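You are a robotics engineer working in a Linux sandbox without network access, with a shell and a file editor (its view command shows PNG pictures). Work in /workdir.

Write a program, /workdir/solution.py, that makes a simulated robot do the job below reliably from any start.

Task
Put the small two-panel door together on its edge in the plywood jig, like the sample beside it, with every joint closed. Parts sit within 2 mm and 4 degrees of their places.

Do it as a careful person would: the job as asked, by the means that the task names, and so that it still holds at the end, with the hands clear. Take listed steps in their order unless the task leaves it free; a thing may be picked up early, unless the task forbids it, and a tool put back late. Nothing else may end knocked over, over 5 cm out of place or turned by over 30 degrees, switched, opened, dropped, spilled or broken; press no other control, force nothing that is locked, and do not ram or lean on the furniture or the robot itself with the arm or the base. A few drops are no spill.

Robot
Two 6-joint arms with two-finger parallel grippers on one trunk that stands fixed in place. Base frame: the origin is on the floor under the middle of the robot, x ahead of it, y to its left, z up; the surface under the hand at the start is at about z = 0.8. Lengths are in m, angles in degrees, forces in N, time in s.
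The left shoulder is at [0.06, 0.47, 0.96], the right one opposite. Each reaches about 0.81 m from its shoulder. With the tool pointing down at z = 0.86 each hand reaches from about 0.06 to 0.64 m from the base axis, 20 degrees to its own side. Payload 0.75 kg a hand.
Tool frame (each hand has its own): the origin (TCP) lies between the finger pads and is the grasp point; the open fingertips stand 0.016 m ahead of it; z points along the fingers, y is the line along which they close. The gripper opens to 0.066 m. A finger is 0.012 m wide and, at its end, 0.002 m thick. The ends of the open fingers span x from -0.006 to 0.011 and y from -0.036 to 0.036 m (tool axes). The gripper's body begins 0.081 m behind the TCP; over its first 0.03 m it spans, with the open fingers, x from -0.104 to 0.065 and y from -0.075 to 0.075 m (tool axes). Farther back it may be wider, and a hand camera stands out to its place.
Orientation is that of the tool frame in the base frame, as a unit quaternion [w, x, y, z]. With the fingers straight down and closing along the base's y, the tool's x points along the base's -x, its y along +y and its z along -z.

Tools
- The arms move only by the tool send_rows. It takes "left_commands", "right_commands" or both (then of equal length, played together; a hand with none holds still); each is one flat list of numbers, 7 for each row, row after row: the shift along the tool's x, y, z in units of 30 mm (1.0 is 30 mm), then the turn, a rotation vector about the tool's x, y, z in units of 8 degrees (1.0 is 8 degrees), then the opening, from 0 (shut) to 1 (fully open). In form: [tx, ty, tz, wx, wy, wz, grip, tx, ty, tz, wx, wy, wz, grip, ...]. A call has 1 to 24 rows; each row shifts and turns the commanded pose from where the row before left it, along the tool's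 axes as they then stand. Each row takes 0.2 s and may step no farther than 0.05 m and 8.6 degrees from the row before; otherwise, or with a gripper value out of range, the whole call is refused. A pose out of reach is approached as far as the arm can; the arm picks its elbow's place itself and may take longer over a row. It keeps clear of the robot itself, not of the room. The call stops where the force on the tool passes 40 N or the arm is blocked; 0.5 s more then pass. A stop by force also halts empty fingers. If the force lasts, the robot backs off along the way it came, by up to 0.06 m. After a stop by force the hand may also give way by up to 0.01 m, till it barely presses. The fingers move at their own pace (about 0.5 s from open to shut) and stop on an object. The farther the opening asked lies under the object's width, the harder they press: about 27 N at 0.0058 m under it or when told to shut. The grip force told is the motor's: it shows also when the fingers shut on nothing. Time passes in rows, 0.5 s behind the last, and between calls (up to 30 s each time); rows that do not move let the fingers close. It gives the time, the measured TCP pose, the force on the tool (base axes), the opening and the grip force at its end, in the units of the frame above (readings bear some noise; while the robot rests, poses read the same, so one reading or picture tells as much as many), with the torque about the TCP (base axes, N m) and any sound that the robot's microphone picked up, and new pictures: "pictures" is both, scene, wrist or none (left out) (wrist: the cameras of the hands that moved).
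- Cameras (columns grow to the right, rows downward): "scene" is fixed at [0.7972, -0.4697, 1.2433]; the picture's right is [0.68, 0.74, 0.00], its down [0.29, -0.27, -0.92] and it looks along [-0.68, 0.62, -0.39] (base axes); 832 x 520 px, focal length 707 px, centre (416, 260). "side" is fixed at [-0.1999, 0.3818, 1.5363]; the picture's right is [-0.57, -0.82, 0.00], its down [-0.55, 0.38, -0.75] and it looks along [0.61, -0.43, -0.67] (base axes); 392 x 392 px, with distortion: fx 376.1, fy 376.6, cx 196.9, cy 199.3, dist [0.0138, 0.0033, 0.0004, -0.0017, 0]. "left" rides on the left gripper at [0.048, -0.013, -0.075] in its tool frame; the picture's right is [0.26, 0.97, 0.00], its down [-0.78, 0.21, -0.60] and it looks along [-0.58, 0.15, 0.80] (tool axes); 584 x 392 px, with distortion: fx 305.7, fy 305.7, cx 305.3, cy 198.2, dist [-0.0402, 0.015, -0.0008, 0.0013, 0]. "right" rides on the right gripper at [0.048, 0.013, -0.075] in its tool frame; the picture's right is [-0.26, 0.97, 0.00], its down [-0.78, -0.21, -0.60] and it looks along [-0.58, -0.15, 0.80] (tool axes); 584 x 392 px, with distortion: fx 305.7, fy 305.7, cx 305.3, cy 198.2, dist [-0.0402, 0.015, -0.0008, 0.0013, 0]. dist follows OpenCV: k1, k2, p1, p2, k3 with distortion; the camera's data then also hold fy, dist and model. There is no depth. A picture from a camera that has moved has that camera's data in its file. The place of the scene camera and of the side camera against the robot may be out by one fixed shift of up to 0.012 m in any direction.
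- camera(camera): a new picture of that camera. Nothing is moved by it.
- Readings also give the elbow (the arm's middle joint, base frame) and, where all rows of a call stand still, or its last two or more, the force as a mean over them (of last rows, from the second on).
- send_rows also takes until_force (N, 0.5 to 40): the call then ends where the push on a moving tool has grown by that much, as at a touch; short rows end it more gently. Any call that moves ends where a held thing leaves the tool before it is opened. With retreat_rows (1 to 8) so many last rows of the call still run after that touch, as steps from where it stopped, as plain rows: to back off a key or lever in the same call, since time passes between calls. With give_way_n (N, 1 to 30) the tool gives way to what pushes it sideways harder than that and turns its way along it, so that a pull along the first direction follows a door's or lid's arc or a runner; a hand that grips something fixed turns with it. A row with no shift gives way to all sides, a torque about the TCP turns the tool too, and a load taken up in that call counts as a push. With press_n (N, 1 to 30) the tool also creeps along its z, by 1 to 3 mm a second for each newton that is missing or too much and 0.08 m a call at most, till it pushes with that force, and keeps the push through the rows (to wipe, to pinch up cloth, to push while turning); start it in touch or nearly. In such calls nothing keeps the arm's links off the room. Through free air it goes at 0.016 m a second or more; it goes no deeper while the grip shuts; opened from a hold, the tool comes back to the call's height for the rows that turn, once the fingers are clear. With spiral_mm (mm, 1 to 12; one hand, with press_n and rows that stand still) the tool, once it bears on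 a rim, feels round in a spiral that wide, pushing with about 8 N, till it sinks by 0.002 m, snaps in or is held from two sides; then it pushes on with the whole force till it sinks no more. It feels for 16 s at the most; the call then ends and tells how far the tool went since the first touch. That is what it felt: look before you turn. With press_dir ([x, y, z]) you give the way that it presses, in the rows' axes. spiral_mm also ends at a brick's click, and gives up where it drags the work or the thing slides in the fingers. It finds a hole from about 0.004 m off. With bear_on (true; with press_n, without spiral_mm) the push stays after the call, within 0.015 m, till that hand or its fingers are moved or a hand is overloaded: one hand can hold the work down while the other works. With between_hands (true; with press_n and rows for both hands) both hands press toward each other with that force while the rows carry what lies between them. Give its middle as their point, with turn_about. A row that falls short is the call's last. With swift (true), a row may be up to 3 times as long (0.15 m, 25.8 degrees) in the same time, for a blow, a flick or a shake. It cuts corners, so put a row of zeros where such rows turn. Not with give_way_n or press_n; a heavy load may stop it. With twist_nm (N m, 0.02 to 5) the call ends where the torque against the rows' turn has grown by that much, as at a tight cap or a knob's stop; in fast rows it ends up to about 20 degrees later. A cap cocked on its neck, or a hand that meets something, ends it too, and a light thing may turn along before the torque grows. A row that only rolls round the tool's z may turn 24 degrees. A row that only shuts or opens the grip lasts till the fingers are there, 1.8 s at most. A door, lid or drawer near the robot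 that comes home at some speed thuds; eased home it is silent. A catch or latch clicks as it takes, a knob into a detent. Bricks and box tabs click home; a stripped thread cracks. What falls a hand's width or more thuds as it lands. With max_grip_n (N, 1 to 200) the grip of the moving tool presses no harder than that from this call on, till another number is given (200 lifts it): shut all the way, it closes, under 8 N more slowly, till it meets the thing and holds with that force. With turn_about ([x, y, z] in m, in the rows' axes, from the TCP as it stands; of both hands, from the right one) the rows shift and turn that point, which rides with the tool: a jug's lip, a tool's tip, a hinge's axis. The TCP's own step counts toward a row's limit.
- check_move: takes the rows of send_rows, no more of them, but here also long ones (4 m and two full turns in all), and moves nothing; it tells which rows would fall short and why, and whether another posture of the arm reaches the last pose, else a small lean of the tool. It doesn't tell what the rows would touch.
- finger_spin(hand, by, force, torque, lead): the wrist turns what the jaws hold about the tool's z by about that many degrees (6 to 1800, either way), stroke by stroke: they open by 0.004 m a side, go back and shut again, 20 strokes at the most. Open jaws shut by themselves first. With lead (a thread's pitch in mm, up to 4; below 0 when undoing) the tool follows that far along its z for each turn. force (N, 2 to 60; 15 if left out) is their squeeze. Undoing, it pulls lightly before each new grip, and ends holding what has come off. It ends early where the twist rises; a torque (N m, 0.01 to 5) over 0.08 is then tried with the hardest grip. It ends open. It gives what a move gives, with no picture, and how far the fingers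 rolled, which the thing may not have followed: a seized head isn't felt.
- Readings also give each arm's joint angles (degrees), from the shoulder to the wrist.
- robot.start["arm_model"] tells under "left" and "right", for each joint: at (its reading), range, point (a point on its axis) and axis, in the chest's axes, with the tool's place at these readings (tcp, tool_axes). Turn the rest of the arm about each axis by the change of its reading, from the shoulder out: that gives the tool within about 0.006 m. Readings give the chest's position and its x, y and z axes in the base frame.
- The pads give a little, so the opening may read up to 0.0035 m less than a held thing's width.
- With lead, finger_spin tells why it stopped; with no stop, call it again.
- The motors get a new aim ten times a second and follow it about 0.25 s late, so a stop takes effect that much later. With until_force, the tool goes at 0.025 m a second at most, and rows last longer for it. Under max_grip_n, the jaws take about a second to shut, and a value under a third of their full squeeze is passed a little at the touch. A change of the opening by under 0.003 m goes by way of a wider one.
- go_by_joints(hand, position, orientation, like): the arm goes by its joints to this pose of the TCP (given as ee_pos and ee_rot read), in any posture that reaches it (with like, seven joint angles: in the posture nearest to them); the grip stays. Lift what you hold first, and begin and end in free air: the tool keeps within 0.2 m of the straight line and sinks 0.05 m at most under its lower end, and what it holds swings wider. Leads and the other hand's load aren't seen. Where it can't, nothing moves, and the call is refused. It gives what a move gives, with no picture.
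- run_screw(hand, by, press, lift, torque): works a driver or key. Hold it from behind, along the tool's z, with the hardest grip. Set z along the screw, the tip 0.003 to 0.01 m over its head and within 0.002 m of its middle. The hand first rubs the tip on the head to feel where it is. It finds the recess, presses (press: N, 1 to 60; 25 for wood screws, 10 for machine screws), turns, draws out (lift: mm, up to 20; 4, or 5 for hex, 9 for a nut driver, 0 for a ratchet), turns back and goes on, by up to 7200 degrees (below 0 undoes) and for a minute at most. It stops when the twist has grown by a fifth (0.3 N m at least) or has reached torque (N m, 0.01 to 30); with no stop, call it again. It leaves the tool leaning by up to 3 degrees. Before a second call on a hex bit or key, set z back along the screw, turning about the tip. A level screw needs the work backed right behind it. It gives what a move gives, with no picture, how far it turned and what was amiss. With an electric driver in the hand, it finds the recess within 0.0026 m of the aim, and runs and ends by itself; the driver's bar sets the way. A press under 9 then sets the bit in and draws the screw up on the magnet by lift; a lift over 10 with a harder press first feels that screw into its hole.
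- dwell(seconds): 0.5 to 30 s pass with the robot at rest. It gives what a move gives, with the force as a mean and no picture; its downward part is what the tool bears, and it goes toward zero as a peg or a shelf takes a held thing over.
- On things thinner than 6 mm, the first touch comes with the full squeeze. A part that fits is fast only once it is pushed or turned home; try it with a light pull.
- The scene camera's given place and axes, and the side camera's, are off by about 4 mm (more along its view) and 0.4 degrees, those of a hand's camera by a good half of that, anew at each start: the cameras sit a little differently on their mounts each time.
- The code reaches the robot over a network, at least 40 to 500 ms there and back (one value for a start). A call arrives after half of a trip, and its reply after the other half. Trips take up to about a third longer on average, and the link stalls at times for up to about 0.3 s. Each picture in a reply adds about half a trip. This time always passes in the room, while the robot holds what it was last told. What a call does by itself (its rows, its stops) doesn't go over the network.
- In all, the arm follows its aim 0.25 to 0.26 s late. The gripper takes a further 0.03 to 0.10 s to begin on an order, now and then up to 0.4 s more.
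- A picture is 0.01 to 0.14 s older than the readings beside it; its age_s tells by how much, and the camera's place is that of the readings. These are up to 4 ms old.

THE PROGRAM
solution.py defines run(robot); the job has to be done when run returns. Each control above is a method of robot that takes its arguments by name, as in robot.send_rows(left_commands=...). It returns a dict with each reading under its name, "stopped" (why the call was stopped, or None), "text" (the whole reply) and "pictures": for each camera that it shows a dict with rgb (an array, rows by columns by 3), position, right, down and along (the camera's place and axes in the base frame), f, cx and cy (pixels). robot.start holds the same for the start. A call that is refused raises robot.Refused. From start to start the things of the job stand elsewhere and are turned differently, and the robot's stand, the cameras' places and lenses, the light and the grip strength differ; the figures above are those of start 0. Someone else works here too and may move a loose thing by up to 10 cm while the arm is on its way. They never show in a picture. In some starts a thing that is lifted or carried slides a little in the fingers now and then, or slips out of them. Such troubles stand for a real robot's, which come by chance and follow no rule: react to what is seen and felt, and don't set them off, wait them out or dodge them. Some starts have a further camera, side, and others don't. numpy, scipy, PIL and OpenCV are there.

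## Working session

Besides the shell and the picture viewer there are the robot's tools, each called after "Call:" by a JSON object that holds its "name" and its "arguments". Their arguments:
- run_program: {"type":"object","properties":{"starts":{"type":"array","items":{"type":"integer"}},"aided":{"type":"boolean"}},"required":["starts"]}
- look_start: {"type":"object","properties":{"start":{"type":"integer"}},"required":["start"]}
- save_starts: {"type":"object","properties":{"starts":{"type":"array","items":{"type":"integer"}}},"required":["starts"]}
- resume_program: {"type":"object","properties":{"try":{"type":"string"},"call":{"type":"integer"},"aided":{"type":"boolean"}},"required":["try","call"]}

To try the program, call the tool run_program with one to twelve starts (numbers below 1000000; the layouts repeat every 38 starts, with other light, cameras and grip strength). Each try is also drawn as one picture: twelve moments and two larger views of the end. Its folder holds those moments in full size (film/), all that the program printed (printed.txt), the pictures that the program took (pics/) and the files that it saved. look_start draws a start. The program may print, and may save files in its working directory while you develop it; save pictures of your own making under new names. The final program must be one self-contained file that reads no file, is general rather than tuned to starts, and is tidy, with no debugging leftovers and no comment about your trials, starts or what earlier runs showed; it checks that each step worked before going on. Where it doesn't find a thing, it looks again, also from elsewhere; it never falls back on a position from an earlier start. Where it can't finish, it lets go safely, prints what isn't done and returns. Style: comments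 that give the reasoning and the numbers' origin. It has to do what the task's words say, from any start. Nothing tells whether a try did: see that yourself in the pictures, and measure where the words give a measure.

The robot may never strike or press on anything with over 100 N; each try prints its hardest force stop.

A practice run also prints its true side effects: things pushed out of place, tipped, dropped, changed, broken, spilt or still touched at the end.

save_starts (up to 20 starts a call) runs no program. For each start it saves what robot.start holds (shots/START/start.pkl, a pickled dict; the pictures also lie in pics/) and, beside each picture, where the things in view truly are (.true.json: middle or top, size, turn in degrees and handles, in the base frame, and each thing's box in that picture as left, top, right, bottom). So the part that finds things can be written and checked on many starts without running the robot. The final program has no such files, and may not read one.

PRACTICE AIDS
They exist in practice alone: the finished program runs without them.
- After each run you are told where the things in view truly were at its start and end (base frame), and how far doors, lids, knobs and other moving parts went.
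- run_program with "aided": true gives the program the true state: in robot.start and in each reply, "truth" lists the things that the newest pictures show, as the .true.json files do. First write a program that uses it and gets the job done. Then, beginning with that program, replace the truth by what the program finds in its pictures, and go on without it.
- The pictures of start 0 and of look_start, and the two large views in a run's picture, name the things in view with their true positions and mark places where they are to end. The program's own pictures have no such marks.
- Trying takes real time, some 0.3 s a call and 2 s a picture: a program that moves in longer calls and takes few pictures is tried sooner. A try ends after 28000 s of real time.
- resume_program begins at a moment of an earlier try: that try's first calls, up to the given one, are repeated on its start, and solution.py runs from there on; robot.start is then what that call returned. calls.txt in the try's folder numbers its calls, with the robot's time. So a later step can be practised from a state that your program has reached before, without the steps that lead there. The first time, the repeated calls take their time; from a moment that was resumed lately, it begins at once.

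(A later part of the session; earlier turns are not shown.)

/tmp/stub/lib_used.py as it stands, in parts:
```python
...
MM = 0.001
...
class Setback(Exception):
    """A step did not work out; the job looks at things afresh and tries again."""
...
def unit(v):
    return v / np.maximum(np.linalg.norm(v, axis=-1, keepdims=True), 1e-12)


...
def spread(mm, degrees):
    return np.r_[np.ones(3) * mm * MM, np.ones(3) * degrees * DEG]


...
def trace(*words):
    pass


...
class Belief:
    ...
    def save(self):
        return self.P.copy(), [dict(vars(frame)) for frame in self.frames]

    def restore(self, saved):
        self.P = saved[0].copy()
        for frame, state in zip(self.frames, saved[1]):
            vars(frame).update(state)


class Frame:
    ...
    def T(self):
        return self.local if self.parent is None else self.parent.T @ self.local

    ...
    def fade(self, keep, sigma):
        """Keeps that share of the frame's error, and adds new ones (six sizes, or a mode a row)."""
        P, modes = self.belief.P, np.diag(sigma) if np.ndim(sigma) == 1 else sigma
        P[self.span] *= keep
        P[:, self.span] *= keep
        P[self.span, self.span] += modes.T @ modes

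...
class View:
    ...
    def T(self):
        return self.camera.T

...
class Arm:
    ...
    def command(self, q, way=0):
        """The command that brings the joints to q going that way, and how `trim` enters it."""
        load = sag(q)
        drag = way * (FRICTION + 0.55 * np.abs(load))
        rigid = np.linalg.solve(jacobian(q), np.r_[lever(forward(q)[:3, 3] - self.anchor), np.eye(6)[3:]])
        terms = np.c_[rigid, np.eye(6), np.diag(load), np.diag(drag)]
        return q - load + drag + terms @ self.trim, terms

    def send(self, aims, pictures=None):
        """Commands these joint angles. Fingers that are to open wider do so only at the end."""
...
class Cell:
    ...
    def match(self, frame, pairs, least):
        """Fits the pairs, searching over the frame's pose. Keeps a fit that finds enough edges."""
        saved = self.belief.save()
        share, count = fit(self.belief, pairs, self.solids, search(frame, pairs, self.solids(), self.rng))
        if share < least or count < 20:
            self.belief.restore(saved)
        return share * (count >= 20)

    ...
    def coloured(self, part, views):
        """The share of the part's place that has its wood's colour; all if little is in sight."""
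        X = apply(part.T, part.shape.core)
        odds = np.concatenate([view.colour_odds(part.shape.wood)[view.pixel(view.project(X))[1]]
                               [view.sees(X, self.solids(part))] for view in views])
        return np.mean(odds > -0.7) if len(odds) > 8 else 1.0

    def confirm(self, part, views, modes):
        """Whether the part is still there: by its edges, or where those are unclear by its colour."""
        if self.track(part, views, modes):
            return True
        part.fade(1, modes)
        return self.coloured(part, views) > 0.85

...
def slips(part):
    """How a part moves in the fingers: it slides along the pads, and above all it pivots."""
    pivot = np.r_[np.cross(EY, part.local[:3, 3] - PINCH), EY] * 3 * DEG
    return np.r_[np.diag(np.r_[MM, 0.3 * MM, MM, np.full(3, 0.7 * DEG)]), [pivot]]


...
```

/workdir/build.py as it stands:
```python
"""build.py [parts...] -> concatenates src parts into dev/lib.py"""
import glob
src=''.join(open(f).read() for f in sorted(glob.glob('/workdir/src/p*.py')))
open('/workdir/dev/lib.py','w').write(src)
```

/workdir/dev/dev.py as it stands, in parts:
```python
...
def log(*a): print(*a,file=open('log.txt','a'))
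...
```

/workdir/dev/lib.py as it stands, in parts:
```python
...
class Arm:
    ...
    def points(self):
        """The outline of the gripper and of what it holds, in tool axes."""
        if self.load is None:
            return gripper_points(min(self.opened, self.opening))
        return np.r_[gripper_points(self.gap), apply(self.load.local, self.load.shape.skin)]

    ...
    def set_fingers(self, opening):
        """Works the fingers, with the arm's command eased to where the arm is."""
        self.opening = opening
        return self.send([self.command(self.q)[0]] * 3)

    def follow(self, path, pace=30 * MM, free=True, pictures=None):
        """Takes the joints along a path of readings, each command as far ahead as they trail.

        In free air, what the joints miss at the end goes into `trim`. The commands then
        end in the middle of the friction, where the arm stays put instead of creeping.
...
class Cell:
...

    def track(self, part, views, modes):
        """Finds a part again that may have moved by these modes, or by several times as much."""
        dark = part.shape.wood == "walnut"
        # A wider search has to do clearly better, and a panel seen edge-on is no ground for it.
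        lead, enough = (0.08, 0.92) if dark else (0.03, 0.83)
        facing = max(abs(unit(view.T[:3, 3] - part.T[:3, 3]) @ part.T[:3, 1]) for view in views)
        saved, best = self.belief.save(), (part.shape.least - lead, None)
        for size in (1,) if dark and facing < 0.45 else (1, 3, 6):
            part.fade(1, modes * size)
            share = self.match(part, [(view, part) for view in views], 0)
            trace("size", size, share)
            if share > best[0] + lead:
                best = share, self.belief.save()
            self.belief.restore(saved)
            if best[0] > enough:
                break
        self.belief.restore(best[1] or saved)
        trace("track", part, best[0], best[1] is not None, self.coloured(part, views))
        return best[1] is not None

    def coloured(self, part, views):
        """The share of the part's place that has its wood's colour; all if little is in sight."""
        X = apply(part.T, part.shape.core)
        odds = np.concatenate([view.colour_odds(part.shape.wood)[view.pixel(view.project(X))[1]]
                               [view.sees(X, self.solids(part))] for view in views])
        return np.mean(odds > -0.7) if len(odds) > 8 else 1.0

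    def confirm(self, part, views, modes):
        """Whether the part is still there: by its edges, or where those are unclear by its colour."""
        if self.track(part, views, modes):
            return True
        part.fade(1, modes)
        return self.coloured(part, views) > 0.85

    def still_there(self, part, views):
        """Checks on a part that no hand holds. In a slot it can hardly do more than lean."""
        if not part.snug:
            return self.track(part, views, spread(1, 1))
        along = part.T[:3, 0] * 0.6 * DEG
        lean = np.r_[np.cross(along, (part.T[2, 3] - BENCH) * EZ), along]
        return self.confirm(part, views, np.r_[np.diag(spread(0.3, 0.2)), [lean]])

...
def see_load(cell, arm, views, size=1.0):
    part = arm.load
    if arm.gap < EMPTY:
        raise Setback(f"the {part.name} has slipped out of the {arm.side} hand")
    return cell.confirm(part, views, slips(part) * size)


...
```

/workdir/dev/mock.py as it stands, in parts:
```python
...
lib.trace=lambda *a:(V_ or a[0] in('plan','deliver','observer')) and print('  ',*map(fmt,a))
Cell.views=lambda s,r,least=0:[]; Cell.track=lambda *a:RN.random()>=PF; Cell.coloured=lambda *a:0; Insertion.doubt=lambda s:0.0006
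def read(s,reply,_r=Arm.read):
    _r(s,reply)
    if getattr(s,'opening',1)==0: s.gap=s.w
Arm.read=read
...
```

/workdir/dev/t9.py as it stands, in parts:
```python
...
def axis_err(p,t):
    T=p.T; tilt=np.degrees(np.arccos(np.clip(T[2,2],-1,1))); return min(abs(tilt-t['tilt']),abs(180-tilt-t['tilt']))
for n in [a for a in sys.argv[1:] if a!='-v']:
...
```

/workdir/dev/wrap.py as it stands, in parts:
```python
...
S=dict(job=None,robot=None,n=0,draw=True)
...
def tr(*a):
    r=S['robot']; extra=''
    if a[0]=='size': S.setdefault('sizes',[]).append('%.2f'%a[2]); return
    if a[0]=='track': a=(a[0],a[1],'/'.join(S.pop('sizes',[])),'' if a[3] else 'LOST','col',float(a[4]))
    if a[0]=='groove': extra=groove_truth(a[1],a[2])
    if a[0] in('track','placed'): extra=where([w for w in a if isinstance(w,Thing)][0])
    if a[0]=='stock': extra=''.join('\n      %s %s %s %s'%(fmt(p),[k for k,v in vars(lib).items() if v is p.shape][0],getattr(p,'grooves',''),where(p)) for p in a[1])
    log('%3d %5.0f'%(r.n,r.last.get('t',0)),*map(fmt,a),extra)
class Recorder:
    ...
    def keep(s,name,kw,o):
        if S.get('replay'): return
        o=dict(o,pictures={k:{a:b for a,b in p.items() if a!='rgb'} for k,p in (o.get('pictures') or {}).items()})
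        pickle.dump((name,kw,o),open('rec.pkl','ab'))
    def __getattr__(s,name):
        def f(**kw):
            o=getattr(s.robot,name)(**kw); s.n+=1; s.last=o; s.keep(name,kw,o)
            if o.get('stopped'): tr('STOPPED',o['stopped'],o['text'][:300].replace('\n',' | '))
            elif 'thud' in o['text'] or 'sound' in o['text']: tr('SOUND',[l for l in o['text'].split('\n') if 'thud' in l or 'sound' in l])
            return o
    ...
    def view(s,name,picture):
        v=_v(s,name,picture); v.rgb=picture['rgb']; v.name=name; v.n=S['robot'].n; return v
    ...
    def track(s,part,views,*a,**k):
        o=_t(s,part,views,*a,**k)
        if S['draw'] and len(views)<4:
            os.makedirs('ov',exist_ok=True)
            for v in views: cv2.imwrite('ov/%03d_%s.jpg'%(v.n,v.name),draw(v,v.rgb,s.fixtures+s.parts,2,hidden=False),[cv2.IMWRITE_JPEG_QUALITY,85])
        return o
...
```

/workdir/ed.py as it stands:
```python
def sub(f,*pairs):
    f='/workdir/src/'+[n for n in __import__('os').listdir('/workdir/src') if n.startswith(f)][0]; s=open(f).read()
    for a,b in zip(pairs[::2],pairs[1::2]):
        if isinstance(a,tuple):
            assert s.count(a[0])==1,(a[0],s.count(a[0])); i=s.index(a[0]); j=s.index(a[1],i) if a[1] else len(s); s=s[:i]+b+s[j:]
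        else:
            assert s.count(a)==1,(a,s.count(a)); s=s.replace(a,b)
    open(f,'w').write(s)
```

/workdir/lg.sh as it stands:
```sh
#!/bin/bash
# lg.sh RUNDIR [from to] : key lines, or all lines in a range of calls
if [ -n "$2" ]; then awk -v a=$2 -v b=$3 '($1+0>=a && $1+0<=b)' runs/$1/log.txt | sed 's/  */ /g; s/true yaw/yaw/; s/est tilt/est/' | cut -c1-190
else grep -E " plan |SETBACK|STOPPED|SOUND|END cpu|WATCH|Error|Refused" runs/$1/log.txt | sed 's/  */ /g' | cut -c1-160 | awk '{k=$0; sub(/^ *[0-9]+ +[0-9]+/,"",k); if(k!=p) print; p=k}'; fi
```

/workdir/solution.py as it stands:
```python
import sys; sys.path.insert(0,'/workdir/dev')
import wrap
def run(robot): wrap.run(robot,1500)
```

Call:
{"name": "run_program", "arguments": {"starts": [0,3,4,5,7,9], "aided": true}}

```text
start 0: the program did not end by itself; ended at 910 s after 219 calls; force stops 0; side effects: door sample was pushed out of place; door stile1 is still touched; door stile2 is still touched; picture: runs/017_start0/film.png
truly, at the start (base frame, m): door stile middle [0.381, 0.051, 0.817], turned -97.0 degrees; end rail middle [0.516, 0.12, 0.809], turned -13.0 degrees; end rail middle [0.314, -0.11, 0.809], turned 86.0 degrees; cross rail middle [0.471, -0.096, 0.869], turned -145.0 degrees; raised panel middle [0.332, 0.32, 0.861], turned -90.0 degrees; raised panel middle [0.388, 0.32, 0.861], turned -90.0 degrees; door stile middle [0.297, 0.103, 0.817], turned -88.0 degrees; sample door middle [0.495, 0.37, 0.897], turned -90.0 degrees
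truly, at the end (base frame, m): door stile middle [0.302, 0.517, 1.142], turned 9.0 degrees; end rail middle [0.516, 0.12, 0.809], turned -13.0 degrees; end rail middle [0.314, -0.11, 0.809], turned 86.0 degrees; cross rail middle [0.53, -0.141, 0.817], turned 30.0 degrees; raised panel middle [0.332, 0.319, 0.861], turned -90.0 degrees; raised panel middle [0.387, 0.32, 0.862], turned -90.0 degrees; door stile middle [0.31, -0.514, 1.149], turned 169.0 degrees; sample door middle [0.495, 0.428, 0.897], turned -90.0 degrees; new maple spindle middle [0.42, -0.755, 0.851], turned -90.0 degrees
Setback: the rail is not where it was.
Setback: the stile has moved.
Setback: the stile has moved.
/workdir/dev/wrap.py:17: RuntimeWarning: invalid value encountered in arccos
  out+=' ERR %s true yaw %s tilt %s est tilt %.1f'%((T[:3,3]-P[k][:3,3])*1000,ts[k]['yaw'],ts[k]['tilt'],np.degrees(np.arccos(T[2,2])))
Setback: the stile is not where it was put down.
Setback: no bottom stile is to be found.
Setback: no bottom stile is to be found.
Setback: no bottom stile is to be found.
Setback: no bottom stile is to be found.

start 3: the program did not end by itself; ended at 900 s after 230 calls; force stops 0; side effects: door stile1 is still touched; door stile2 is still touched; picture: runs/017_start3/film.png
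truly, at the start (base frame, m): door stile middle [0.321, -0.102, 0.817], turned -93.0 degrees; end rail middle [0.482, -0.307, 0.819], turned -163.0 degrees; end rail middle [0.242, -0.402, 0.809], turned 60.0 degrees; cross rail middle [0.424, -0.387, 0.809], turned 79.0 degrees; raised panel middle [0.282, 0.17, 0.861], turned -90.0 degrees; raised panel middle [0.338, 0.17, 0.861], turned -90.0 degrees; door stile middle [0.27, -0.042, 0.817], turned -95.0 degrees; sample door middle [0.445, 0.22, 0.897], turned -90.0 degrees; dyed maple slat middle [0.56, -0.595, 0.828], turned -89.0 degrees; paper-wrapped board middle [0.702, 0.012, 0.815], turned -90.0 degrees; small pigeonhole drawer middle [0.75, 0.04, 0.857], turned -178.0 degrees
truly, at the end (base frame, m): door stile middle [0.467, -0.266, 1.054], turned 158.0 degrees; end rail middle [0.484, -0.318, 0.809], turned -165.0 degrees; end rail middle [0.236, -0.404, 0.809], turned 57.0 degrees; cross rail middle [0.363, -0.496, 0.809], turned 69.0 degrees; raised panel middle [0.283, 0.17, 0.862], turned -90.0 degrees; raised panel middle [0.338, 0.17, 0.861], turned -90.0 degrees; door stile middle [0.304, 0.517, 1.153], turned 5.0 degrees; small pigeonhole drawer middle [0.74, -0.201, 0.857], turned -1.0 degrees; small framed panel middle [0.78, -0.075, 0.892], turned -94.0 degrees; dyed maple slat middle [0.56, -0.595, 0.828], turned -89.0 degrees; sample door middle [0.445, 0.22, 0.897], turned -90.0 degrees; stained dye brush middle [0.784, -0.369, 0.809], turned -2.0 degrees; paper-wrapped board middle [0.702, 0.012, 0.815], turned -90.0 degrees
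Setback: the rail is not where it was.
Setback: the stile is not to be made out in the hand.
Setback: the stile is not to be made out in the hand.
/workdir/dev/wrap.py:17: RuntimeWarning: invalid value encountered in arccos
  out+=' ERR %s true yaw %s tilt %s est tilt %.1f'%((T[:3,3]-P[k][:3,3])*1000,ts[k]['yaw'],ts[k]['tilt'],np.degrees(np.arccos(T[2,2])))
Setback: the stile is not where it was put down.
Setback: no bottom stile is to be found.
Setback: no bottom stile is to be found.
Setback: no bottom stile is to be found.

start 4: the program did not end by itself; ended at 922 s after 237 calls; force stops 0; side effects: door stile1 is still touched; door stile2 is still touched; picture: runs/017_start4/film.png
truly, at the start (base frame, m): door stile middle [0.316, -0.062, 0.817], turned 86.0 degrees; end rail middle [0.501, -0.333, 0.835], turned 90.0 degrees; end rail middle [0.358, -0.256, 0.809], turned -83.0 degrees; cross rail middle [0.251, -0.332, 0.809], turned 0.0 degrees; raised panel middle [0.282, 0.17, 0.861], turned -90.0 degrees; raised panel middle [0.338, 0.17, 0.861], turned -90.0 degrees; door stile middle [0.248, -0.091, 0.817], turned -83.0 degrees; sample door middle [0.445, 0.22, 0.897], turned -90.0 degrees
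truly, at the end (base frame, m): door stile middle [0.305, -0.513, 1.142], turned -11.0 degrees; end rail middle [0.507, -0.333, 0.84], turned 88.0 degrees; end rail middle [0.358, -0.256, 0.809], turned -83.0 degrees; cross rail middle [0.251, -0.332, 0.809], turned 0.0 degrees; raised panel middle [0.283, 0.168, 0.862], turned -90.0 degrees; raised panel middle [0.339, 0.169, 0.862], turned -90.0 degrees; door stile middle [0.244, 0.173, 1.035], turned -13.0 degrees; sample door middle [0.445, 0.254, 0.897], turned -90.0 degrees; dyed maple slat middle [0.552, -0.597, 0.828], turned -92.0 degrees
Setback: the rail is not where it was.
Setback: the left arm was stopped (stopped in row 12 (left hand): the arm was blocked; the commanded pose is now the measured one).
Setback: the left arm was stopped (stopped in row 8 (left hand): the arm was blocked; the commanded pose is now the measured one).
/workdir/dev/wrap.py:17: RuntimeWarning: invalid value encountered in arccos
  out+=' ERR %s true yaw %s tilt %s est tilt %.1f'%((T[:3,3]-P[k][:3,3])*1000,ts[k]['yaw'],ts[k]['tilt'],np.degrees(np.arccos(T[2,2])))
Setback: the stile is not where it was put down.
Setback: no bottom stile is to be found.
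Setback: the stile is not where it was.
Setback: no bottom stile is to be found.
Setback: no bottom stile is to be found.

start 5: the program did not end by itself; ended at 863 s after 199 calls; force stops 0; side effects: door stile1 is still touched; door rail1 is still touched; door stile2 is still touched; picture: runs/017_start5/film.png
truly, at the start (base frame, m): door stile middle [0.317, 0.05, 0.818], turned -90.0 degrees; end rail middle [0.311, 0.059, 0.858], turned 91.0 degrees; end rail middle [0.322, -0.329, 0.809], turned 28.0 degrees; cross rail middle [0.414, -0.285, 0.809], turned 77.0 degrees; raised panel middle [0.282, 0.27, 0.861], turned -90.0 degrees; raised panel middle [0.338, 0.27, 0.861], turned -90.0 degrees; door stile middle [0.248, -0.056, 0.817], turned -93.0 degrees; sample door middle [0.445, 0.32, 0.897], turned -90.0 degrees; paper-wrapped board middle [0.702, 0.112, 0.815], turned -90.0 degrees; small pigeonhole drawer middle [0.74, -0.101, 0.857], turned -1.0 degrees
truly, at the end (base frame, m): door stile middle [0.225, 0.277, 1.013], turned 28.0 degrees; end rail middle [0.304, -0.516, 1.149], turned -95.0 degrees; end rail middle [0.322, -0.329, 0.809], turned 28.0 degrees; cross rail middle [0.414, -0.285, 0.809], turned 77.0 degrees; raised panel middle [0.281, 0.269, 0.861], turned -90.0 degrees; raised panel middle [0.338, 0.27, 0.861], turned -90.0 degrees; door stile middle [0.193, -0.051, 0.807], turned -90.0 degrees; sample door middle [0.445, 0.344, 0.897], turned -90.0 degrees; dyed maple slat middle [0.56, -0.495, 0.828], turned -89.0 degrees; new maple spindle middle [0.37, -0.805, 0.851], turned -90.0 degrees
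Setback: the rail is not where it was put down.
Setback: the left arm was stopped (stopped in row 13 (left hand): the arm was blocked; the commanded pose is now the measured one).
Setback: the stile is not where it was.
Setback: no bottom stile is to be found.
Setback: no bottom stile is to be found.
Setback: the stile is not where it was.

start 7: the program ran to its end; ended at 1301 s after 357 calls; force stops 0; side effects: none; picture: runs/017_start7/film.png
truly, at the start (base frame, m): door stile middle [0.311, -0.053, 0.817], turned -94.0 degrees; end rail middle [0.39, -0.357, 0.809], turned -65.0 degrees; end rail middle [0.438, -0.219, 0.825], turned -116.0 degrees; cross rail middle [0.302, -0.318, 0.809], turned 95.0 degrees; raised panel middle [0.282, 0.22, 0.861], turned -90.0 degrees; raised panel middle [0.338, 0.22, 0.861], turned -90.0 degrees; door stile middle [0.254, -0.01, 0.817], turned -87.0 degrees; sample door middle [0.445, 0.27, 0.897], turned -90.0 degrees
truly, at the end (base frame, m): door stile middle [0.486, -0.565, 0.834], turned -132.0 degrees; end rail middle [0.39, -0.357, 0.809], turned -65.0 degrees; end rail middle [0.44, -0.22, 0.825], turned -126.0 degrees; cross rail middle [0.302, -0.318, 0.809], turned 95.0 degrees; raised panel middle [0.282, 0.22, 0.861], turned -90.0 degrees; raised panel middle [0.338, 0.22, 0.861], turned -90.0 degrees; door stile middle [0.257, -0.007, 0.809], turned -87.0 degrees; sample door middle [0.445, 0.27, 0.897], turned -90.0 degrees; dyed maple slat middle [0.559, -0.545, 0.828], turned -90.0 degrees
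Setback: the rail is not where it was.
Setback: the left arm was stopped (stopped in row 9 (left hand): the held thing left the tool; the commanded pose is now the measured one).
Setback: the left hand missed the stile.
Setback: the right arm was stopped (stopped in row 10 (right hand): the held thing left the tool; the commanded pose is now the measured one).
Setback: the left hand missed the stile.
Setback: the left hand missed the stile.
Setback: the left hand missed the stile.
Setback: the left hand missed the stile.
Setback: the right hand missed the stile.
Setback: the right hand missed the stile.
Setback: the right hand missed the stile.
Setback: the right hand missed the stile.
Setback: the left hand missed the stile.
Not done; not in place: bottom stile, cross rail, left rail, right rail, left panel, right panel, top stile.

start 9: the program did not end by itself; ended at 990 s after 234 calls; force stops 0; side effects: door mid is still touched; picture: runs/017_start9/film.png
truly, at the start (base frame, m): door stile middle [0.334, -0.065, 0.817], turned -89.0 degrees; end rail middle [0.471, -0.285, 0.809], turned 9.0 degrees; end rail middle [0.316, -0.352, 0.809], turned -106.0 degrees; cross rail middle [0.389, -0.21, 0.827], turned 83.0 degrees; raised panel middle [0.282, 0.22, 0.861], turned -90.0 degrees; raised panel middle [0.338, 0.22, 0.861], turned -90.0 degrees; door stile middle [0.243, -0.075, 0.817], turned -92.0 degrees; sample door middle [0.445, 0.27, 0.897], turned -90.0 degrees; dyed maple slat middle [0.559, -0.545, 0.828], turned -90.0 degrees; small pigeonhole drawer middle [0.74, -0.152, 0.857], turned -1.0 degrees
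truly, at the end (base frame, m): door stile middle [0.334, -0.065, 0.817], turned -89.0 degrees; end rail middle [0.473, -0.285, 0.809], turned 8.0 degrees; end rail middle [0.316, -0.352, 0.809], turned -106.0 degrees; cross rail middle [0.151, -0.171, 1.064], turned -100.0 degrees; raised panel middle [0.282, 0.22, 0.861], turned -90.0 degrees; raised panel middle [0.338, 0.22, 0.861], turned -90.0 degrees; door stile middle [0.243, -0.075, 0.817], turned -92.0 degrees; sample door middle [0.445, 0.27, 0.897], turned -90.0 degrees
Setback: the rail is not where it was put down.
Setback: the stile is not where it was.
Setback: the stile is not where it was.
Setback: the stile is not where it was.
Setback: the stile is not where it was.
Setback: the stile is not where it was.
Setback: the stile is not where it was.
```

```bash
cd /workdir; ./lg.sh 017_start0 | head -20; ./lg.sh 017_start0 0 30 | grep -v groove | head -70
```

```text
 16 0 plan bottom stile stile#33 0.60 left [] 
 38 111 plan cross rail rail#35 0.50 left [] 
 39 119 SETBACK the rail is not where it was 
 67 0 plan bottom stile stile#34 4.82 right [] 
 77 273 SETBACK the stile has moved 
 92 319 SETBACK the stile is not where it was put down 
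119 0 SETBACK no bottom stile is to be found 
WATCHDOG
 16 0 track panel#38 0.76/0.76/0.77 col 1.00 at [250.33 62.23 60.99] rv [ 0.17 0.03 -0.09] ERR [ 0.33 0.23 -0.01] yaw -90.0 tilt 0 est 0.2
 16 0 track panel#39 0.77/0.78/0.77 col 1.00 at [250.61 118.2 61.16] rv [0.08 0.08 0.14] ERR [0.61 0.2 0.16] yaw -90.0 tilt 0 est 0.1
 16 0 candidate stile 0.97 [380.39 51.3 817.67] 
 16 0 candidate stile 1.00 [296.26 103.09 817.56] 
 16 0 candidate rail 0.88 [470.29 -95.83 869.23] 
 16 0 candidate rail 0.92 [ 312.66 -109.64 809.47] 
 16 0 candidate rail 0.93 [515.16 120.81 809.22] 
 16 0 stock [panel#38 panel#39 stile#33 stile#34 rail#35 rail#36 rail#37] [] [] 
 panel#38 PANEL [0. 0.] at [250.22 62.17 61.07] rv [ 0.1 -0.01 -0.1 ] ERR [0.22 0.17 0.07] yaw -90.0 tilt 0 est 0.1
 panel#39 PANEL [0. 0.] at [250.5 118.21 61.18] rv [0.08 0.07 0.13] ERR [0.5 0.21 0.18] yaw -90.0 tilt 0 est 0.1
 stile#33 STILE [24. 0.] at [-19.24 68.94 17.64] rv [ 0.04 0.3 173.26] ERR [-0.24 -0.06 0.64] yaw -97.0 tilt 0 est 0.2
 stile#34 STILE [ 0. -18.9] at [ 32.81 152.95 17.47] rv [ 3.75 -179.94 -0.58] ERR [-0.19 -0.05 0.47] yaw -88.0 tilt 180 est 179.6
 rail#35 CROSS_RAIL [9. 0.] at [-166.41 -20.86 69.25] rv [ -83.42 -159.34 -0.05] ERR [-0.41 0.14 0.25] yaw -145.0 tilt 0 est 179.8
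 rail#36 END_RAIL [ 3.85 -2.5 ] at [-179.88 136.72 9.45] rv [90.03 -3.23 -2.62] ERR [0.12 0.72 0.45] yaw 86.0 tilt 90 est 90.1
 rail#37 END_RAIL [ 2.03 -0.77] at [ 50.05 -66.22 9.22] rv [-63.42 78.09 -78.83] ERR [ 0.05 -0.22 0.22] yaw -13.0 tilt 90 est 90.0
 16 0 plan bottom stile stile#33 0.60 left [] 
 18 73 track stile#33 0.92 col 1.00 at [-19.16 69.11 17.57] rv [ 0.1 -0. 173.33] ERR [-0.16 0.11 0.57] yaw -97.0 tilt 0 est 0.1
 20 77 grasp stile#33 left [ 0.45 -0.46 1.65] [-0.01 -0.13 -0.99] [[ 0. 0. 11.]] 18.00 
 22 81 track stile#33 0.94 col 1.00 at [-17.4 69. 58.24] rv [ -0.78 -0.71 173.25] ERR [-0.4 -0. 0.24] yaw -97.0 tilt 1 est 0.7
 22 81 deliver left [bottom stile] [0.49 0.14] 
 24 84 track stile#33 0.92 col 1.00 at [ 1.86 -0.62 61.9 ] rv [ 0.13 0.19 -179.86] ERR [-0.14 -0.62 -0.1 ] yaw -90.0 tilt 0 est 0.1
 24 84 see stile#33 [ 0.27 1.89 32.59 0.88 1.89 32.22] 0.29 
 28 92 peck stile#33 15.60 1.20 0.54 [4.5 4.25] -3.62 
 30 96 push stile#33 -1.33 [0.53 0.4 6.32 0.86 0.4 7.31] 1 
 panel#38 PANEL [0. 0.] at [250.37 62.93 60.78] rv [-0.67 0.15 -0.06] ERR [ 0.37 -0.07 -1.22] yaw -90.0 tilt 1 est 0.7
 panel#39 PANEL [0. 0.] at [250.38 118.13 61.29] rv [0.14 0.02 0.26] ERR [0.38 0.13 0.29] yaw -90.0 tilt 0 est 0.1
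 stile#34 STILE [ 0. -47.51] at [ 32.75 152.78 17.42] rv [ 3.78 -179.96 -0.35] ERR [-0.25 -0.22 0.42] yaw -88.0 tilt 180 est 179.8
 rail#36 END_RAIL [ 3.85 -2.5 ] at [-179.88 136.54 9.19] rv [89.99 -3.13 -2.79] ERR [0.12 0.54 0.19] yaw 86.0 tilt 90 est 90.0
 rail#37 END_RAIL [ 2.03 -0.77] at [ 49.83 -66.21 9.27] rv [-63.14 78.36 -78.52] ERR [-0.17 -0.21 0.27] yaw -13.0 tilt 90 est 90.1
 rail#35 CROSS_RAIL [24. 0.] at [-211.83 -80.38 17.04] rv [ 19.47 -88.43 20. ] ERR [-0.83 -0.38 0.04] yaw 30.0 tilt 90 est 89.9
 panel#38 PANEL [0. 0.] at [250.28 63.09 60.83] rv [-0.9 0.2 0.2] ERR [ 0.28 0.09 -1.17] yaw -90.0 tilt 1 est 0.9
 panel#39 PANEL [0. 0.] at [250.35 118.32 61.44] rv [0.29 0.02 0.32] ERR [1.35 0.32 0.44] yaw -90.0 tilt 0 est 0.3
 rail#35 CROSS_RAIL [44.77 0. ] at [-211.91 -80.43 17.3 ] rv [ 19.59 -88.23 19.74] ERR [-0.91 -0.43 0.3 ] yaw 30.0 tilt 90 est 89.8
 panel#38 PANEL [0. 0.] at [250.5 63.09 61.05] rv [-1.61 0.22 0.02] ERR [ 0.5 0.09 -0.95] yaw -90.0 tilt 1 est 1.6
 panel#39 PANEL [0. 0.] at [250.09 118.71 61.36] rv [-0.27 -0.02 0.06] ERR [1.09 0.71 0.36] yaw -90.0 tilt 0 est 0.3
 rail#35 CROSS_RAIL [54.83 0. ] at [-211.69 -80.24 17.3 ] rv [ 19.81 -88.17 19.57] ERR [-0.69 -0.24 0.3 ] yaw 30.0 tilt 90 est 89.8
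 rail#36 END_RAIL [ 0.85 -6.32] at [-179.81 136.49 9.2 ] rv [90.05 -3.6 -2.4 ] ERR [0.19 0.49 0.2 ] yaw 86.0 tilt 90 est 90.1
 panel#38 PANEL [0. 0.] at [250.65 62.8 60.76] rv [-1.36 0.1 -0.21] ERR [ 0.65 -0.2 -1.24] yaw -90.0 tilt 1 est 1.4
 panel#39 PANEL [0. 0.] at [249.73 118.48 61.48] rv [-0.12 -0.18 0.01] ERR [0.73 0.48 0.48] yaw -90.0 tilt 0 est 0.2
 rail#35 END_RAIL [71.05 0. ] at [-211.95 -80.43 17.51] rv [ 19.79 -88.2 19.66] ERR [-0.95 -0.43 0.51] yaw 30.0 tilt 90 est 89.8
 rail#36 END_RAIL [ 0.85 -6.32] at [-179.68 136.76 9.15] rv [89.89 -3.51 -2.75] ERR [0.32 0.76 0.15] yaw 86.0 tilt 90 est 89.9
 rail#37 CROSS_RAIL [3.59 0.04] at [ 50.09 -66.14 9.04] rv [-62.43 78.75 -77.74] ERR [ 0.09 -0.14 0.04] yaw -13.0 tilt 90 est 90.1
 panel#38 PANEL [0. 0.] at [250.46 63.02 60.84] rv [-1.6 0.29 -0.14] ERR [ 0.46 0.02 -1.16] yaw -90.0 tilt 1 est 1.6
 panel#39 PANEL [0. 0.] at [249.69 118.54 60.96] rv [ 0.07 -0.23 -0.13] ERR [ 0.69 0.54 -0.04] yaw -90.0 tilt 0 est 0.2
 rail#35 CROSS_RAIL [71.05 0. ] at [-211.76 -80.48 16.86] rv [ 19.21 -88.47 20.31] ERR [-0.76 -0.48 -0.14] yaw 30.0 tilt 90 est 89.9
 rail#36 END_RAIL [ 3.93 -0.13] at [ 49.9 -66.19 9.29] rv [ 62.83 -78.3 -78.42] ERR [-0.1 -0.19 0.29] yaw -13.0 tilt 90 est 89.9
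WATCHDOG
```

```bash
cd /workdir; grep -v -E "groove|^ +(panel|rail|stile)#" runs/017_start0/log.txt | sed 's/  */ /g' | cut -c1-190 | awk '$1>=28 && $1<=80' | head -70
```

```text
 28 92 peck stile#33 15.60 1.20 0.54 [4.5 4.25] -3.62 
 30 96 push stile#33 -1.33 [0.53 0.4 6.32 0.86 0.4 7.31] 1 
 32 101 push stile#33 -1.35 [0.61 0.35 6.6 1.16 0.35 6.74] 2 
 34 106 push stile#33 -1.46 [ 0.69 -0.82 -0.42 0.49 -0.82 0.07] 3 
 35 106 track stile#33 0.97 col 1.00 at [-0.18 -0.45 29.61] rv [ -0.13 0.04 -179.97] ERR [ 0.82 -0.45 -0.39] true yaw -90.0 tilt 0 est tilt 0.1
 35 106 see stile#33 [ 0.38 -0.2 -0.08 0.5 -0.2 0.29] 0.36 
 38 111 track stile#33 0.26/0.40/0.42 LOST col 0.93 at [ 0. 0. 29.5] rv [ 0. 0. 180.] ERR [ -5. 0. -30.5] true yaw -90.0 tilt 0 est tilt 0.0
 38 111 placed bottom stile stile#33 True at [ 0. 0. 29.5] rv [ 0. 0. 180.] ERR [ -5. 0. -30.5] true yaw -90.0 tilt 0 est tilt 0.0
 38 111 plan cross rail rail#35 0.50 left [] 
 39 119 track rail#35 0.15/0.30/0.29 LOST col 0.81 at [-166.38 -20.94 69.16] rv [ -83.4 -159.37 -0.04] ERR [44.62 59.06 52.16] true yaw 30.0 tilt 90 est tilt 179.9
 39 119 SETBACK the rail is not where it was 
 55 0 track panel#38 0.63/0.61/0.59 col 1.00 at [250.23 62.81 60.86] rv [-0.61 0.17 -0.12] ERR [ 0.23 -0.19 -1.14] true yaw -90.0 tilt 1 est tilt 0.6
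 55 0 track panel#39 0.83/0.84/0.81 col 0.97 at [250.31 118.07 61.36] rv [0.19 0.02 0.26] ERR [0.31 0.07 0.36] true yaw -90.0 tilt 0 est tilt 0.2
 55 0 track stile#33 0.26/0.32/0.37 LOST col 0.47 at [ 0. 0. 29.5] rv [ 0. 0. 180.] ERR [ -33. -153. 12.5] true yaw -88.0 tilt 180 est tilt 0.0
 55 0 track stile#34 0.90 col 0.94 at [ 32.71 152.75 17.47] rv [ -3.77 179.96 0.35] ERR [-0.29 -0.25 0.47] true yaw -88.0 tilt 180 est tilt 179.8
 55 0 track rail#35 0.13/0.14/0.19 LOST col 0.18 at [-166.4 -20.97 69.16] rv [ -83.38 -159.38 -0.07] ERR [44.6 59.03 52.16] true yaw 30.0 tilt 90 est tilt 179.9
 55 0 track rail#36 0.96 col 1.00 at [-179.87 136.54 9.21] rv [90.02 -3.12 -2.79] ERR [0.13 0.54 0.21] true yaw 86.0 tilt 90 est tilt 90.1
 55 0 track rail#37 0.78/0.78/0.78 col 0.99 at [ 49.87 -66.22 9.25] rv [-63.14 78.36 -78.51] ERR [-0.13 -0.22 0.25] true yaw -13.0 tilt 90 est tilt 90.1
 55 0 candidate stile 0.44 [ 571.71 -314.71 853.97] 
 55 0 candidate stile 0.35 [ 587.58 -356.49 847.08] 
 55 0 candidate stile 0.44 [ 583.36 -294. 846.04] 
 55 0 candidate stile 0.30 [ 581.73 -343.14 847.38] 
 55 0 candidate stile 0.47 [ 580.71 -302.48 849.05] 
 55 0 candidate stile 0.13 [ 576.93 -352.81 902.56] 
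 55 0 candidate rail 0.92 [ 530. -141.02 817.02] 
 55 0 candidate stile 0.35 [ 571.71 -314.12 854.17] 
 55 0 candidate stile 0.35 [ 582.57 -355.26 847.15] 
 55 0 candidate stile 0.50 [ 573.05 -299.47 852.02] 
 55 0 candidate stile 0.34 [465.11 307.96 884.48] 
 55 0 candidate stile 0.35 [ 564.28 -358.09 889.3 ] 
 55 0 candidate stile 0.38 [ 583.01 -286.64 845.82] 
 55 0 candidate stile 0.35 [ 578.97 -342.56 851.23] 
 55 0 candidate stile 0.28 [512.3 251.61 844.61] 
 55 0 candidate stile 0.36 [ 572.6 -320.87 854.07] 
 55 0 candidate stile 0.34 [ 573.82 -278.01 852.47] 
 55 0 candidate stile 0.41 [ 582.86 -340.02 847.44] 
 55 0 candidate stile 0.51 [ 571.99 -379.74 854.47] 
 55 0 candidate stile 0.25 [ 570.63 -352.08 890.85] 
 55 0 candidate stile 0.47 [ 582.63 -299.31 846.57] 
 55 0 candidate stile 0.35 [ 576.28 -339.31 852.47] 
 67 0 candidate stile 0.44 [ 582.61 -302.67 846.52] 
 67 0 candidate stile 0.36 [ 572.95 -343.56 852.93] 
 67 0 candidate stile 0.41 [ 581.83 -352.71 847.3 ] 
 67 0 candidate stile 0.41 [ 568.33 -303.56 858.16] 
 67 0 candidate stile 0.30 [466.53 334.94 868.93] 
 67 0 candidate stile 0.38 [ 572.95 -352.98 852.77] 
 67 0 candidate stile 0.20 [ 610.68 -303.24 848.19] 
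 67 0 candidate stile 0.37 [ 571.85 -310.84 854.04] 
 67 0 candidate stile 0.36 [ 580.05 -304.66 849.48] 
 67 0 candidate stile 0.37 [ 573.45 -352.29 852.68] 
 67 0 candidate stile 0.25 [ 580.11 -311.1 850.2 ] 
 67 0 candidate stile 0.32 [ 581.43 -354.13 848.17] 
 67 0 candidate stile 0.31 [ 580.18 -354.56 850.02] 
 67 0 candidate stile 0.23 [ 570.59 -357.23 894.63] 
 67 0 candidate stile 0.23 [462.59 316.24 884.96] 
 67 0 candidate stile 0.25 [ 579.15 -254.61 850.91] 
 67 0 candidate stile 0.37 [ 581.75 -302.35 847.15] 
 67 0 candidate stile 0.38 [ 570.41 -339.57 857.1 ] 
 67 0 candidate stile 0.32 [ 577.43 -342.49 851.5 ] 
 67 0 candidate stile 0.39 [ 572.9 -383.78 854.74] 
 67 0 candidate stile 0.14 [ 563.46 -322.51 892.95] 
 67 0 candidate stile 0.11 [ 604.02 -301.28 845.88] 
 67 0 candidate stile 0.34 [ 581.78 -339.4 848.05] 
 67 0 candidate stile 0.27 [463.72 319.16 871.24] 
 67 0 stock [panel#38 panel#39 stile#34 rail#36 rail#37 rail#35] [stile#33] [] 
 67 0 plan bottom stile stile#34 4.82 right [] 
 69 249 track stile#34 0.99 col 1.00 at [ 32.97 152.94 17.23] rv [ -3.64 179.9 0.38] ERR [-0.03 -0.06 0.23] true yaw -88.0 tilt 180 est tilt 179.8
 71 254 grasp stile#34 right [-1.19 -0.48 -1.21] [-0.02 0.38 -0.92] [[10. 0. -5.]] 18.00 
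 73 257 track stile#34 0.99 col 0.98 at [ 31.8 153.03 59.28] rv [ 3.71 -179.43 -0.01] ERR [-0.2 0.03 0.28] true yaw -87.0 tilt 179 est tilt 179.5
 73 257 deliver right [bottom stile] [inf inf] 
```

View /workdir/runs/017_start0/film.png

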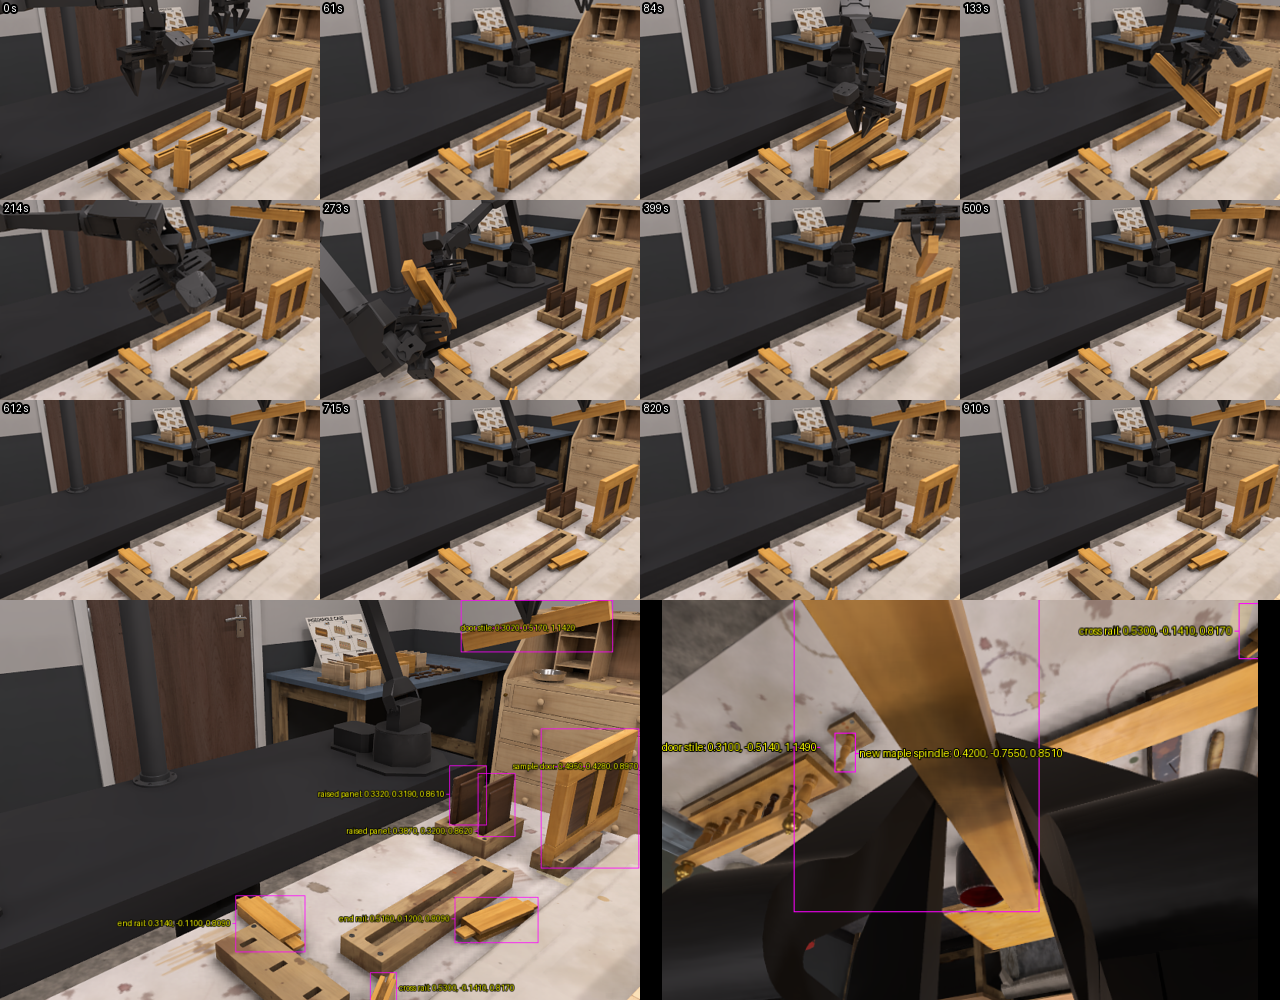

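```bash
cd /workdir; python - <<'EOF'
from ed import sub
sub('p4','min(self.opened, self.opening))\n        openings[-3:]','min(self.opened, self.opening), float)\n        openings[-3:]',
'''        """Works the fingers, with the arm's command eased to where the arm is."""
        self.opening = opening
        return self.send([self.command(self.q)[0]] * 3)
''','''        """Works the fingers, with the arm's command eased to where the arm is."""
        self.opening = opening
        for _ in range(3):
            self.send([self.command(self.q)[0]] * 3)
            if opening == 0 or abs(self.gap - opening) < 3 * MM:
                return
        raise Setback(f"the fingers of the {self.side} hand are hindered")
''')
sub('p5',('    def track(self, part','    def coloured'),'''    def track(self, part, views, modes, or_colour=False):
        """Finds a part again that may have moved by these modes, or by several times as much.

        With `or_colour`, a part whose edges are unclear is taken to be there if its colour is.
        """
        dark = part.shape.wood == "walnut"
        # A wider search has to do clearly better, and a panel seen edge-on is no ground for it.
        lead, enough = (0.08, 0.92) if dark else (0.03, 0.83)
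        facing = max(abs(unit(view.T[:3, 3] - part.T[:3, 3]) @ part.T[:3, 1]) for view in views)
        saved, best, shares = self.belief.save(), (part.shape.least - lead, None), []
        for size in (1,) if dark and facing < 0.45 else (1, 3, 6):
            part.fade(1, modes * size)
            shares.append(self.match(part, [(view, part) for view in views], 0))
            if shares[-1] > best[0] + lead:
                best = shares[-1], self.belief.save()
            self.belief.restore(saved)
            if best[0] > enough:
                break
        self.belief.restore(best[1] or saved)
        trace("track", part, shares, best[1] is not None, self.coloured(part, views))
        if best[1] or not or_colour:
            return best[1] is not None
        part.fade(1, modes)
        # Maple has clear edges; where under half of them show, the colour is another part's.
        return (dark or not 0 < shares[0] < 0.5) and self.coloured(part, views) > 0.85

''',('    def confirm(self','    def still_there'),'',
'return self.confirm(part, views, np.r_[np.diag(spread(0.3, 0.2)), [lean]])','return self.track(part, views, np.r_[np.diag(spread(0.3, 0.2)), [lean]], or_colour=True)')
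sub('p9','cell.confirm(part, views, slips(part) * size)','cell.track(part, views, slips(part) * size, or_colour=True)')
s=open('/workdir/dev/wrap.py').read()
s=s.replace("""    if a[0]=='size': S.setdefault('sizes',[]).append('%.2f'%a[2]); return
""","").replace("'/'.join(S.pop('sizes',[]))","'/'.join('%.2f'%v for v in a[2])").replace("np.arccos(T[2,2])","np.arccos(np.clip(T[2,2],-1,1))")
s=s.replace("s.n+=1; s.last=o; s.keep(name,kw,o)","s.n+=1; s.keep(name,kw,o); s.last=dict(o,t=o.get('t',s.last.get('t',0)),truth=o.get('truth') or (None if o.get('pictures') else s.last.get('truth')))")
s=s.replace("    if a[0]=='groove'","    if a[0]=='candidate' and a[2]<.55: return\n    if a[0]=='groove'")
open('/workdir/dev/wrap.py','w').write(s)
s=open('/workdir/dev/mock.py').read()
s=s.replace("Cell.track=lambda *a:","Cell.track=lambda *a,**k:").replace("if getattr(s,'opening',1)==0: s.gap=s.w","if s.gap<1e-4: s.gap=s.w")
open('/workdir/dev/mock.py','w').write(s)
EOF
cat > lg.sh <<'EOF'
#!/bin/bash
# lg.sh RUNDIR [from to] : key lines, or all lines in a range of calls
if [ -n "$2" ]; then awk -v a=$2 -v b=$3 '{if ($1+0>0) n=$1+0} (n>=a && n<=b)' runs/$1/log.txt | grep -v " groove " | sed 's/  */ /g; s/true yaw/yaw/; s/est tilt/est/' | cut -c1-190
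else grep -E " plan |SETBACK|STOPPED|SOUND|END cpu|WATCH|Error|Refused|LOST" runs/$1/log.txt | sed 's/  */ /g' | cut -c1-160 | awk '{k=$0; sub(/^ *[0-9]+ +[0-9]+/,"",k); if(k!=p) print; p=k}'; fi
EOF
python build.py; cd dev; timeout 300 python mock.py 5 | tail -3; sed -i 's/1500/700/' ../solution.py; cd ..; ./lg.sh 017_start5 0 30 | head -40
```

```text
   observer 5.07 150 [-130.61 -159.47   66.33]
The door is together.
 done 7 calls 182 t 531 cpu 16
 16 0 track panel#38 0.76/0.76/0.76 col 1.00 at [250.74 62.06 61.56] rv [ 0.12 -0.01 -0.14] ERR [0.74 0.06 0.56] yaw -90.0 tilt 0 est 0.1
 16 0 track panel#39 0.81/0.83/0.83 col 0.98 at [250.76 118.45 61.46] rv [-0.07 -0.24 0.27] ERR [0.76 0.45 0.46] yaw -90.0 tilt 0 est 0.3
 16 0 candidate stile 0.90 [240.32 -55.52 817.38] 
 16 0 candidate stile 0.85 [309.11 50.6 818.19] 
 16 0 candidate rail 0.86 [302.51 59.55 858.09] 
 16 0 candidate rail 0.93 [ 314.07 -329.51 809.22] 
 16 0 candidate rail 0.95 [ 405.5 -284.7 809.04] 
 16 0 stock [panel#38 panel#39 stile#33 stile#34 rail#35 rail#36 rail#37] [] [] 
 panel#38 PANEL [0. 0.] at [250.62 62.09 61.54] rv [ 0.14 -0.02 -0.13] ERR [0.62 0.09 0.54] yaw -90.0 tilt 0 est 0.1
 panel#39 PANEL [0. 0.] at [250.65 118.46 61.45] rv [-0.08 -0.27 0.27] ERR [0.65 0.46 0.45] yaw -90.0 tilt 0 est 0.3
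 stile#33 STILE [ 0. -11.94] at [-75.97 152.47 17.37] rv [-179.74 4.53 -0.06] ERR [0.03 0.47 0.37] yaw -93.0 tilt 180 est 179.8
 stile#34 STILE [24.02 0. ] at [30.17 83.3 18.17] rv [-5.31 -0.03 -0.16] ERR [0.17 0.3 0.17] yaw -90.0 tilt 6 est 5.3
 rail#35 END_RAIL [ 3.2 -14.41] at [39.09 89.71 58.09] rv [127.54 -0.35 2.32] ERR [0.09 0.71 0.09] yaw 91.0 tilt 52 est 127.5
 rail#36 END_RAIL [ 3.08 -2.5 ] at [-349.9 77.78 9.21] rv [ 80.27 -48.46 -48.89] ERR [-0.9 -0.22 0.21] yaw 28.0 tilt 90 est 90.0
 rail#37 CROSS_RAIL [0. 0.] at [-305.01 -13.82 9.04] rv [ 89.41 -10.95 -9.7 ] ERR [-0.01 0.18 0.04] yaw 77.0 tilt 90 est 89.9
 16 0 plan bottom stile stile#34 4.59 left [rail#35] 
 18 74 track rail#35 0.93 col 1.00 at [39.12 89.7 58.3 ] rv [128.31 -0.71 2.69] ERR [0.12 0.7 0.3 ] yaw 91.0 tilt 52 est 128.3
 20 79 grasp rail#35 right [-1.01 -0.83 -0.57] [ 0.24 0.04 -0.97] [[0. 3. 0.]] 35.00 
 22 82 track rail#35 0.83 col 0.98 at [ 39.67 90.42 101.46] rv [127.92 -0.09 2.76] ERR [ 0.67 0.42 -0.54] yaw 91.0 tilt 52 est 127.9
 28 100 track rail#35 0.16/0.17/0.27 LOST col 0.62 at [-464.5 118.13 9. ] rv [ 34.4 106.84 106.84] ERR [ 12.5 21.13 -35. ] yaw -126.0 tilt 81 est 90.0
 28 100 SETBACK the rail is not where it was put down 
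```

Call:
{"name": "run_program", "arguments": {"starts": [5,7], "aided": true}}

```text
start 5: the program did not end by itself; ended at 436 s after 149 calls; force stops 0; side effects: none; picture: runs/018_start5/film.png
truly, at the start (base frame, m): door stile middle [0.317, 0.05, 0.818], turned -90.0 degrees; end rail middle [0.311, 0.059, 0.858], turned 91.0 degrees; end rail middle [0.322, -0.329, 0.809], turned 28.0 degrees; cross rail middle [0.414, -0.285, 0.809], turned 77.0 degrees; raised panel middle [0.282, 0.27, 0.861], turned -90.0 degrees; raised panel middle [0.338, 0.27, 0.861], turned -90.0 degrees; door stile middle [0.248, -0.056, 0.817], turned -93.0 degrees; sample door middle [0.445, 0.32, 0.897], turned -90.0 degrees; paper-wrapped board middle [0.702, 0.112, 0.815], turned -90.0 degrees; small pigeonhole drawer middle [0.74, -0.101, 0.857], turned -1.0 degrees
truly, at the end (base frame, m): door stile middle [0.4, 0.02, 0.829], turned -90.0 degrees; end rail middle [0.401, 0.132, 0.897], turned -90.0 degrees; end rail middle [0.4, -0.092, 0.897], turned 90.0 degrees; cross rail middle [0.401, 0.02, 0.897], turned 90.0 degrees; raised panel middle [0.401, 0.075, 0.896], turned -90.0 degrees; raised panel middle [0.338, 0.27, 0.861], turned -90.0 degrees; door stile middle [0.248, -0.056, 0.817], turned -93.0 degrees; sample door middle [0.445, 0.32, 0.897], turned -90.0 degrees; dyed maple slat middle [0.56, -0.495, 0.828], turned -89.0 degrees; new maple spindle middle [0.37, -0.805, 0.851], turned -90.0 degrees

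start 7: the program did not end by itself; ended at 418 s after 140 calls; force stops 0; side effects: none; picture: runs/018_start7/film.png
truly, at the start (base frame, m): door stile middle [0.311, -0.053, 0.817], turned -94.0 degrees; end rail middle [0.39, -0.357, 0.809], turned -65.0 degrees; end rail middle [0.438, -0.219, 0.825], turned -116.0 degrees; cross rail middle [0.302, -0.318, 0.809], turned 95.0 degrees; raised panel middle [0.282, 0.22, 0.861], turned -90.0 degrees; raised panel middle [0.338, 0.22, 0.861], turned -90.0 degrees; door stile middle [0.254, -0.01, 0.817], turned -87.0 degrees; sample door middle [0.445, 0.27, 0.897], turned -90.0 degrees
truly, at the end (base frame, m): door stile middle [0.4, -0.03, 0.829], turned 90.0 degrees; end rail middle [0.4, 0.083, 0.897], turned -90.0 degrees; end rail middle [0.401, -0.143, 0.897], turned 91.0 degrees; cross rail middle [0.4, -0.03, 0.897], turned -90.0 degrees; raised panel middle [0.4, 0.025, 0.896], turned 90.0 degrees; raised panel middle [0.338, 0.22, 0.861], turned -90.0 degrees; door stile middle [0.254, -0.01, 0.817], turned -87.0 degrees; sample door middle [0.445, 0.27, 0.897], turned -90.0 degrees
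```

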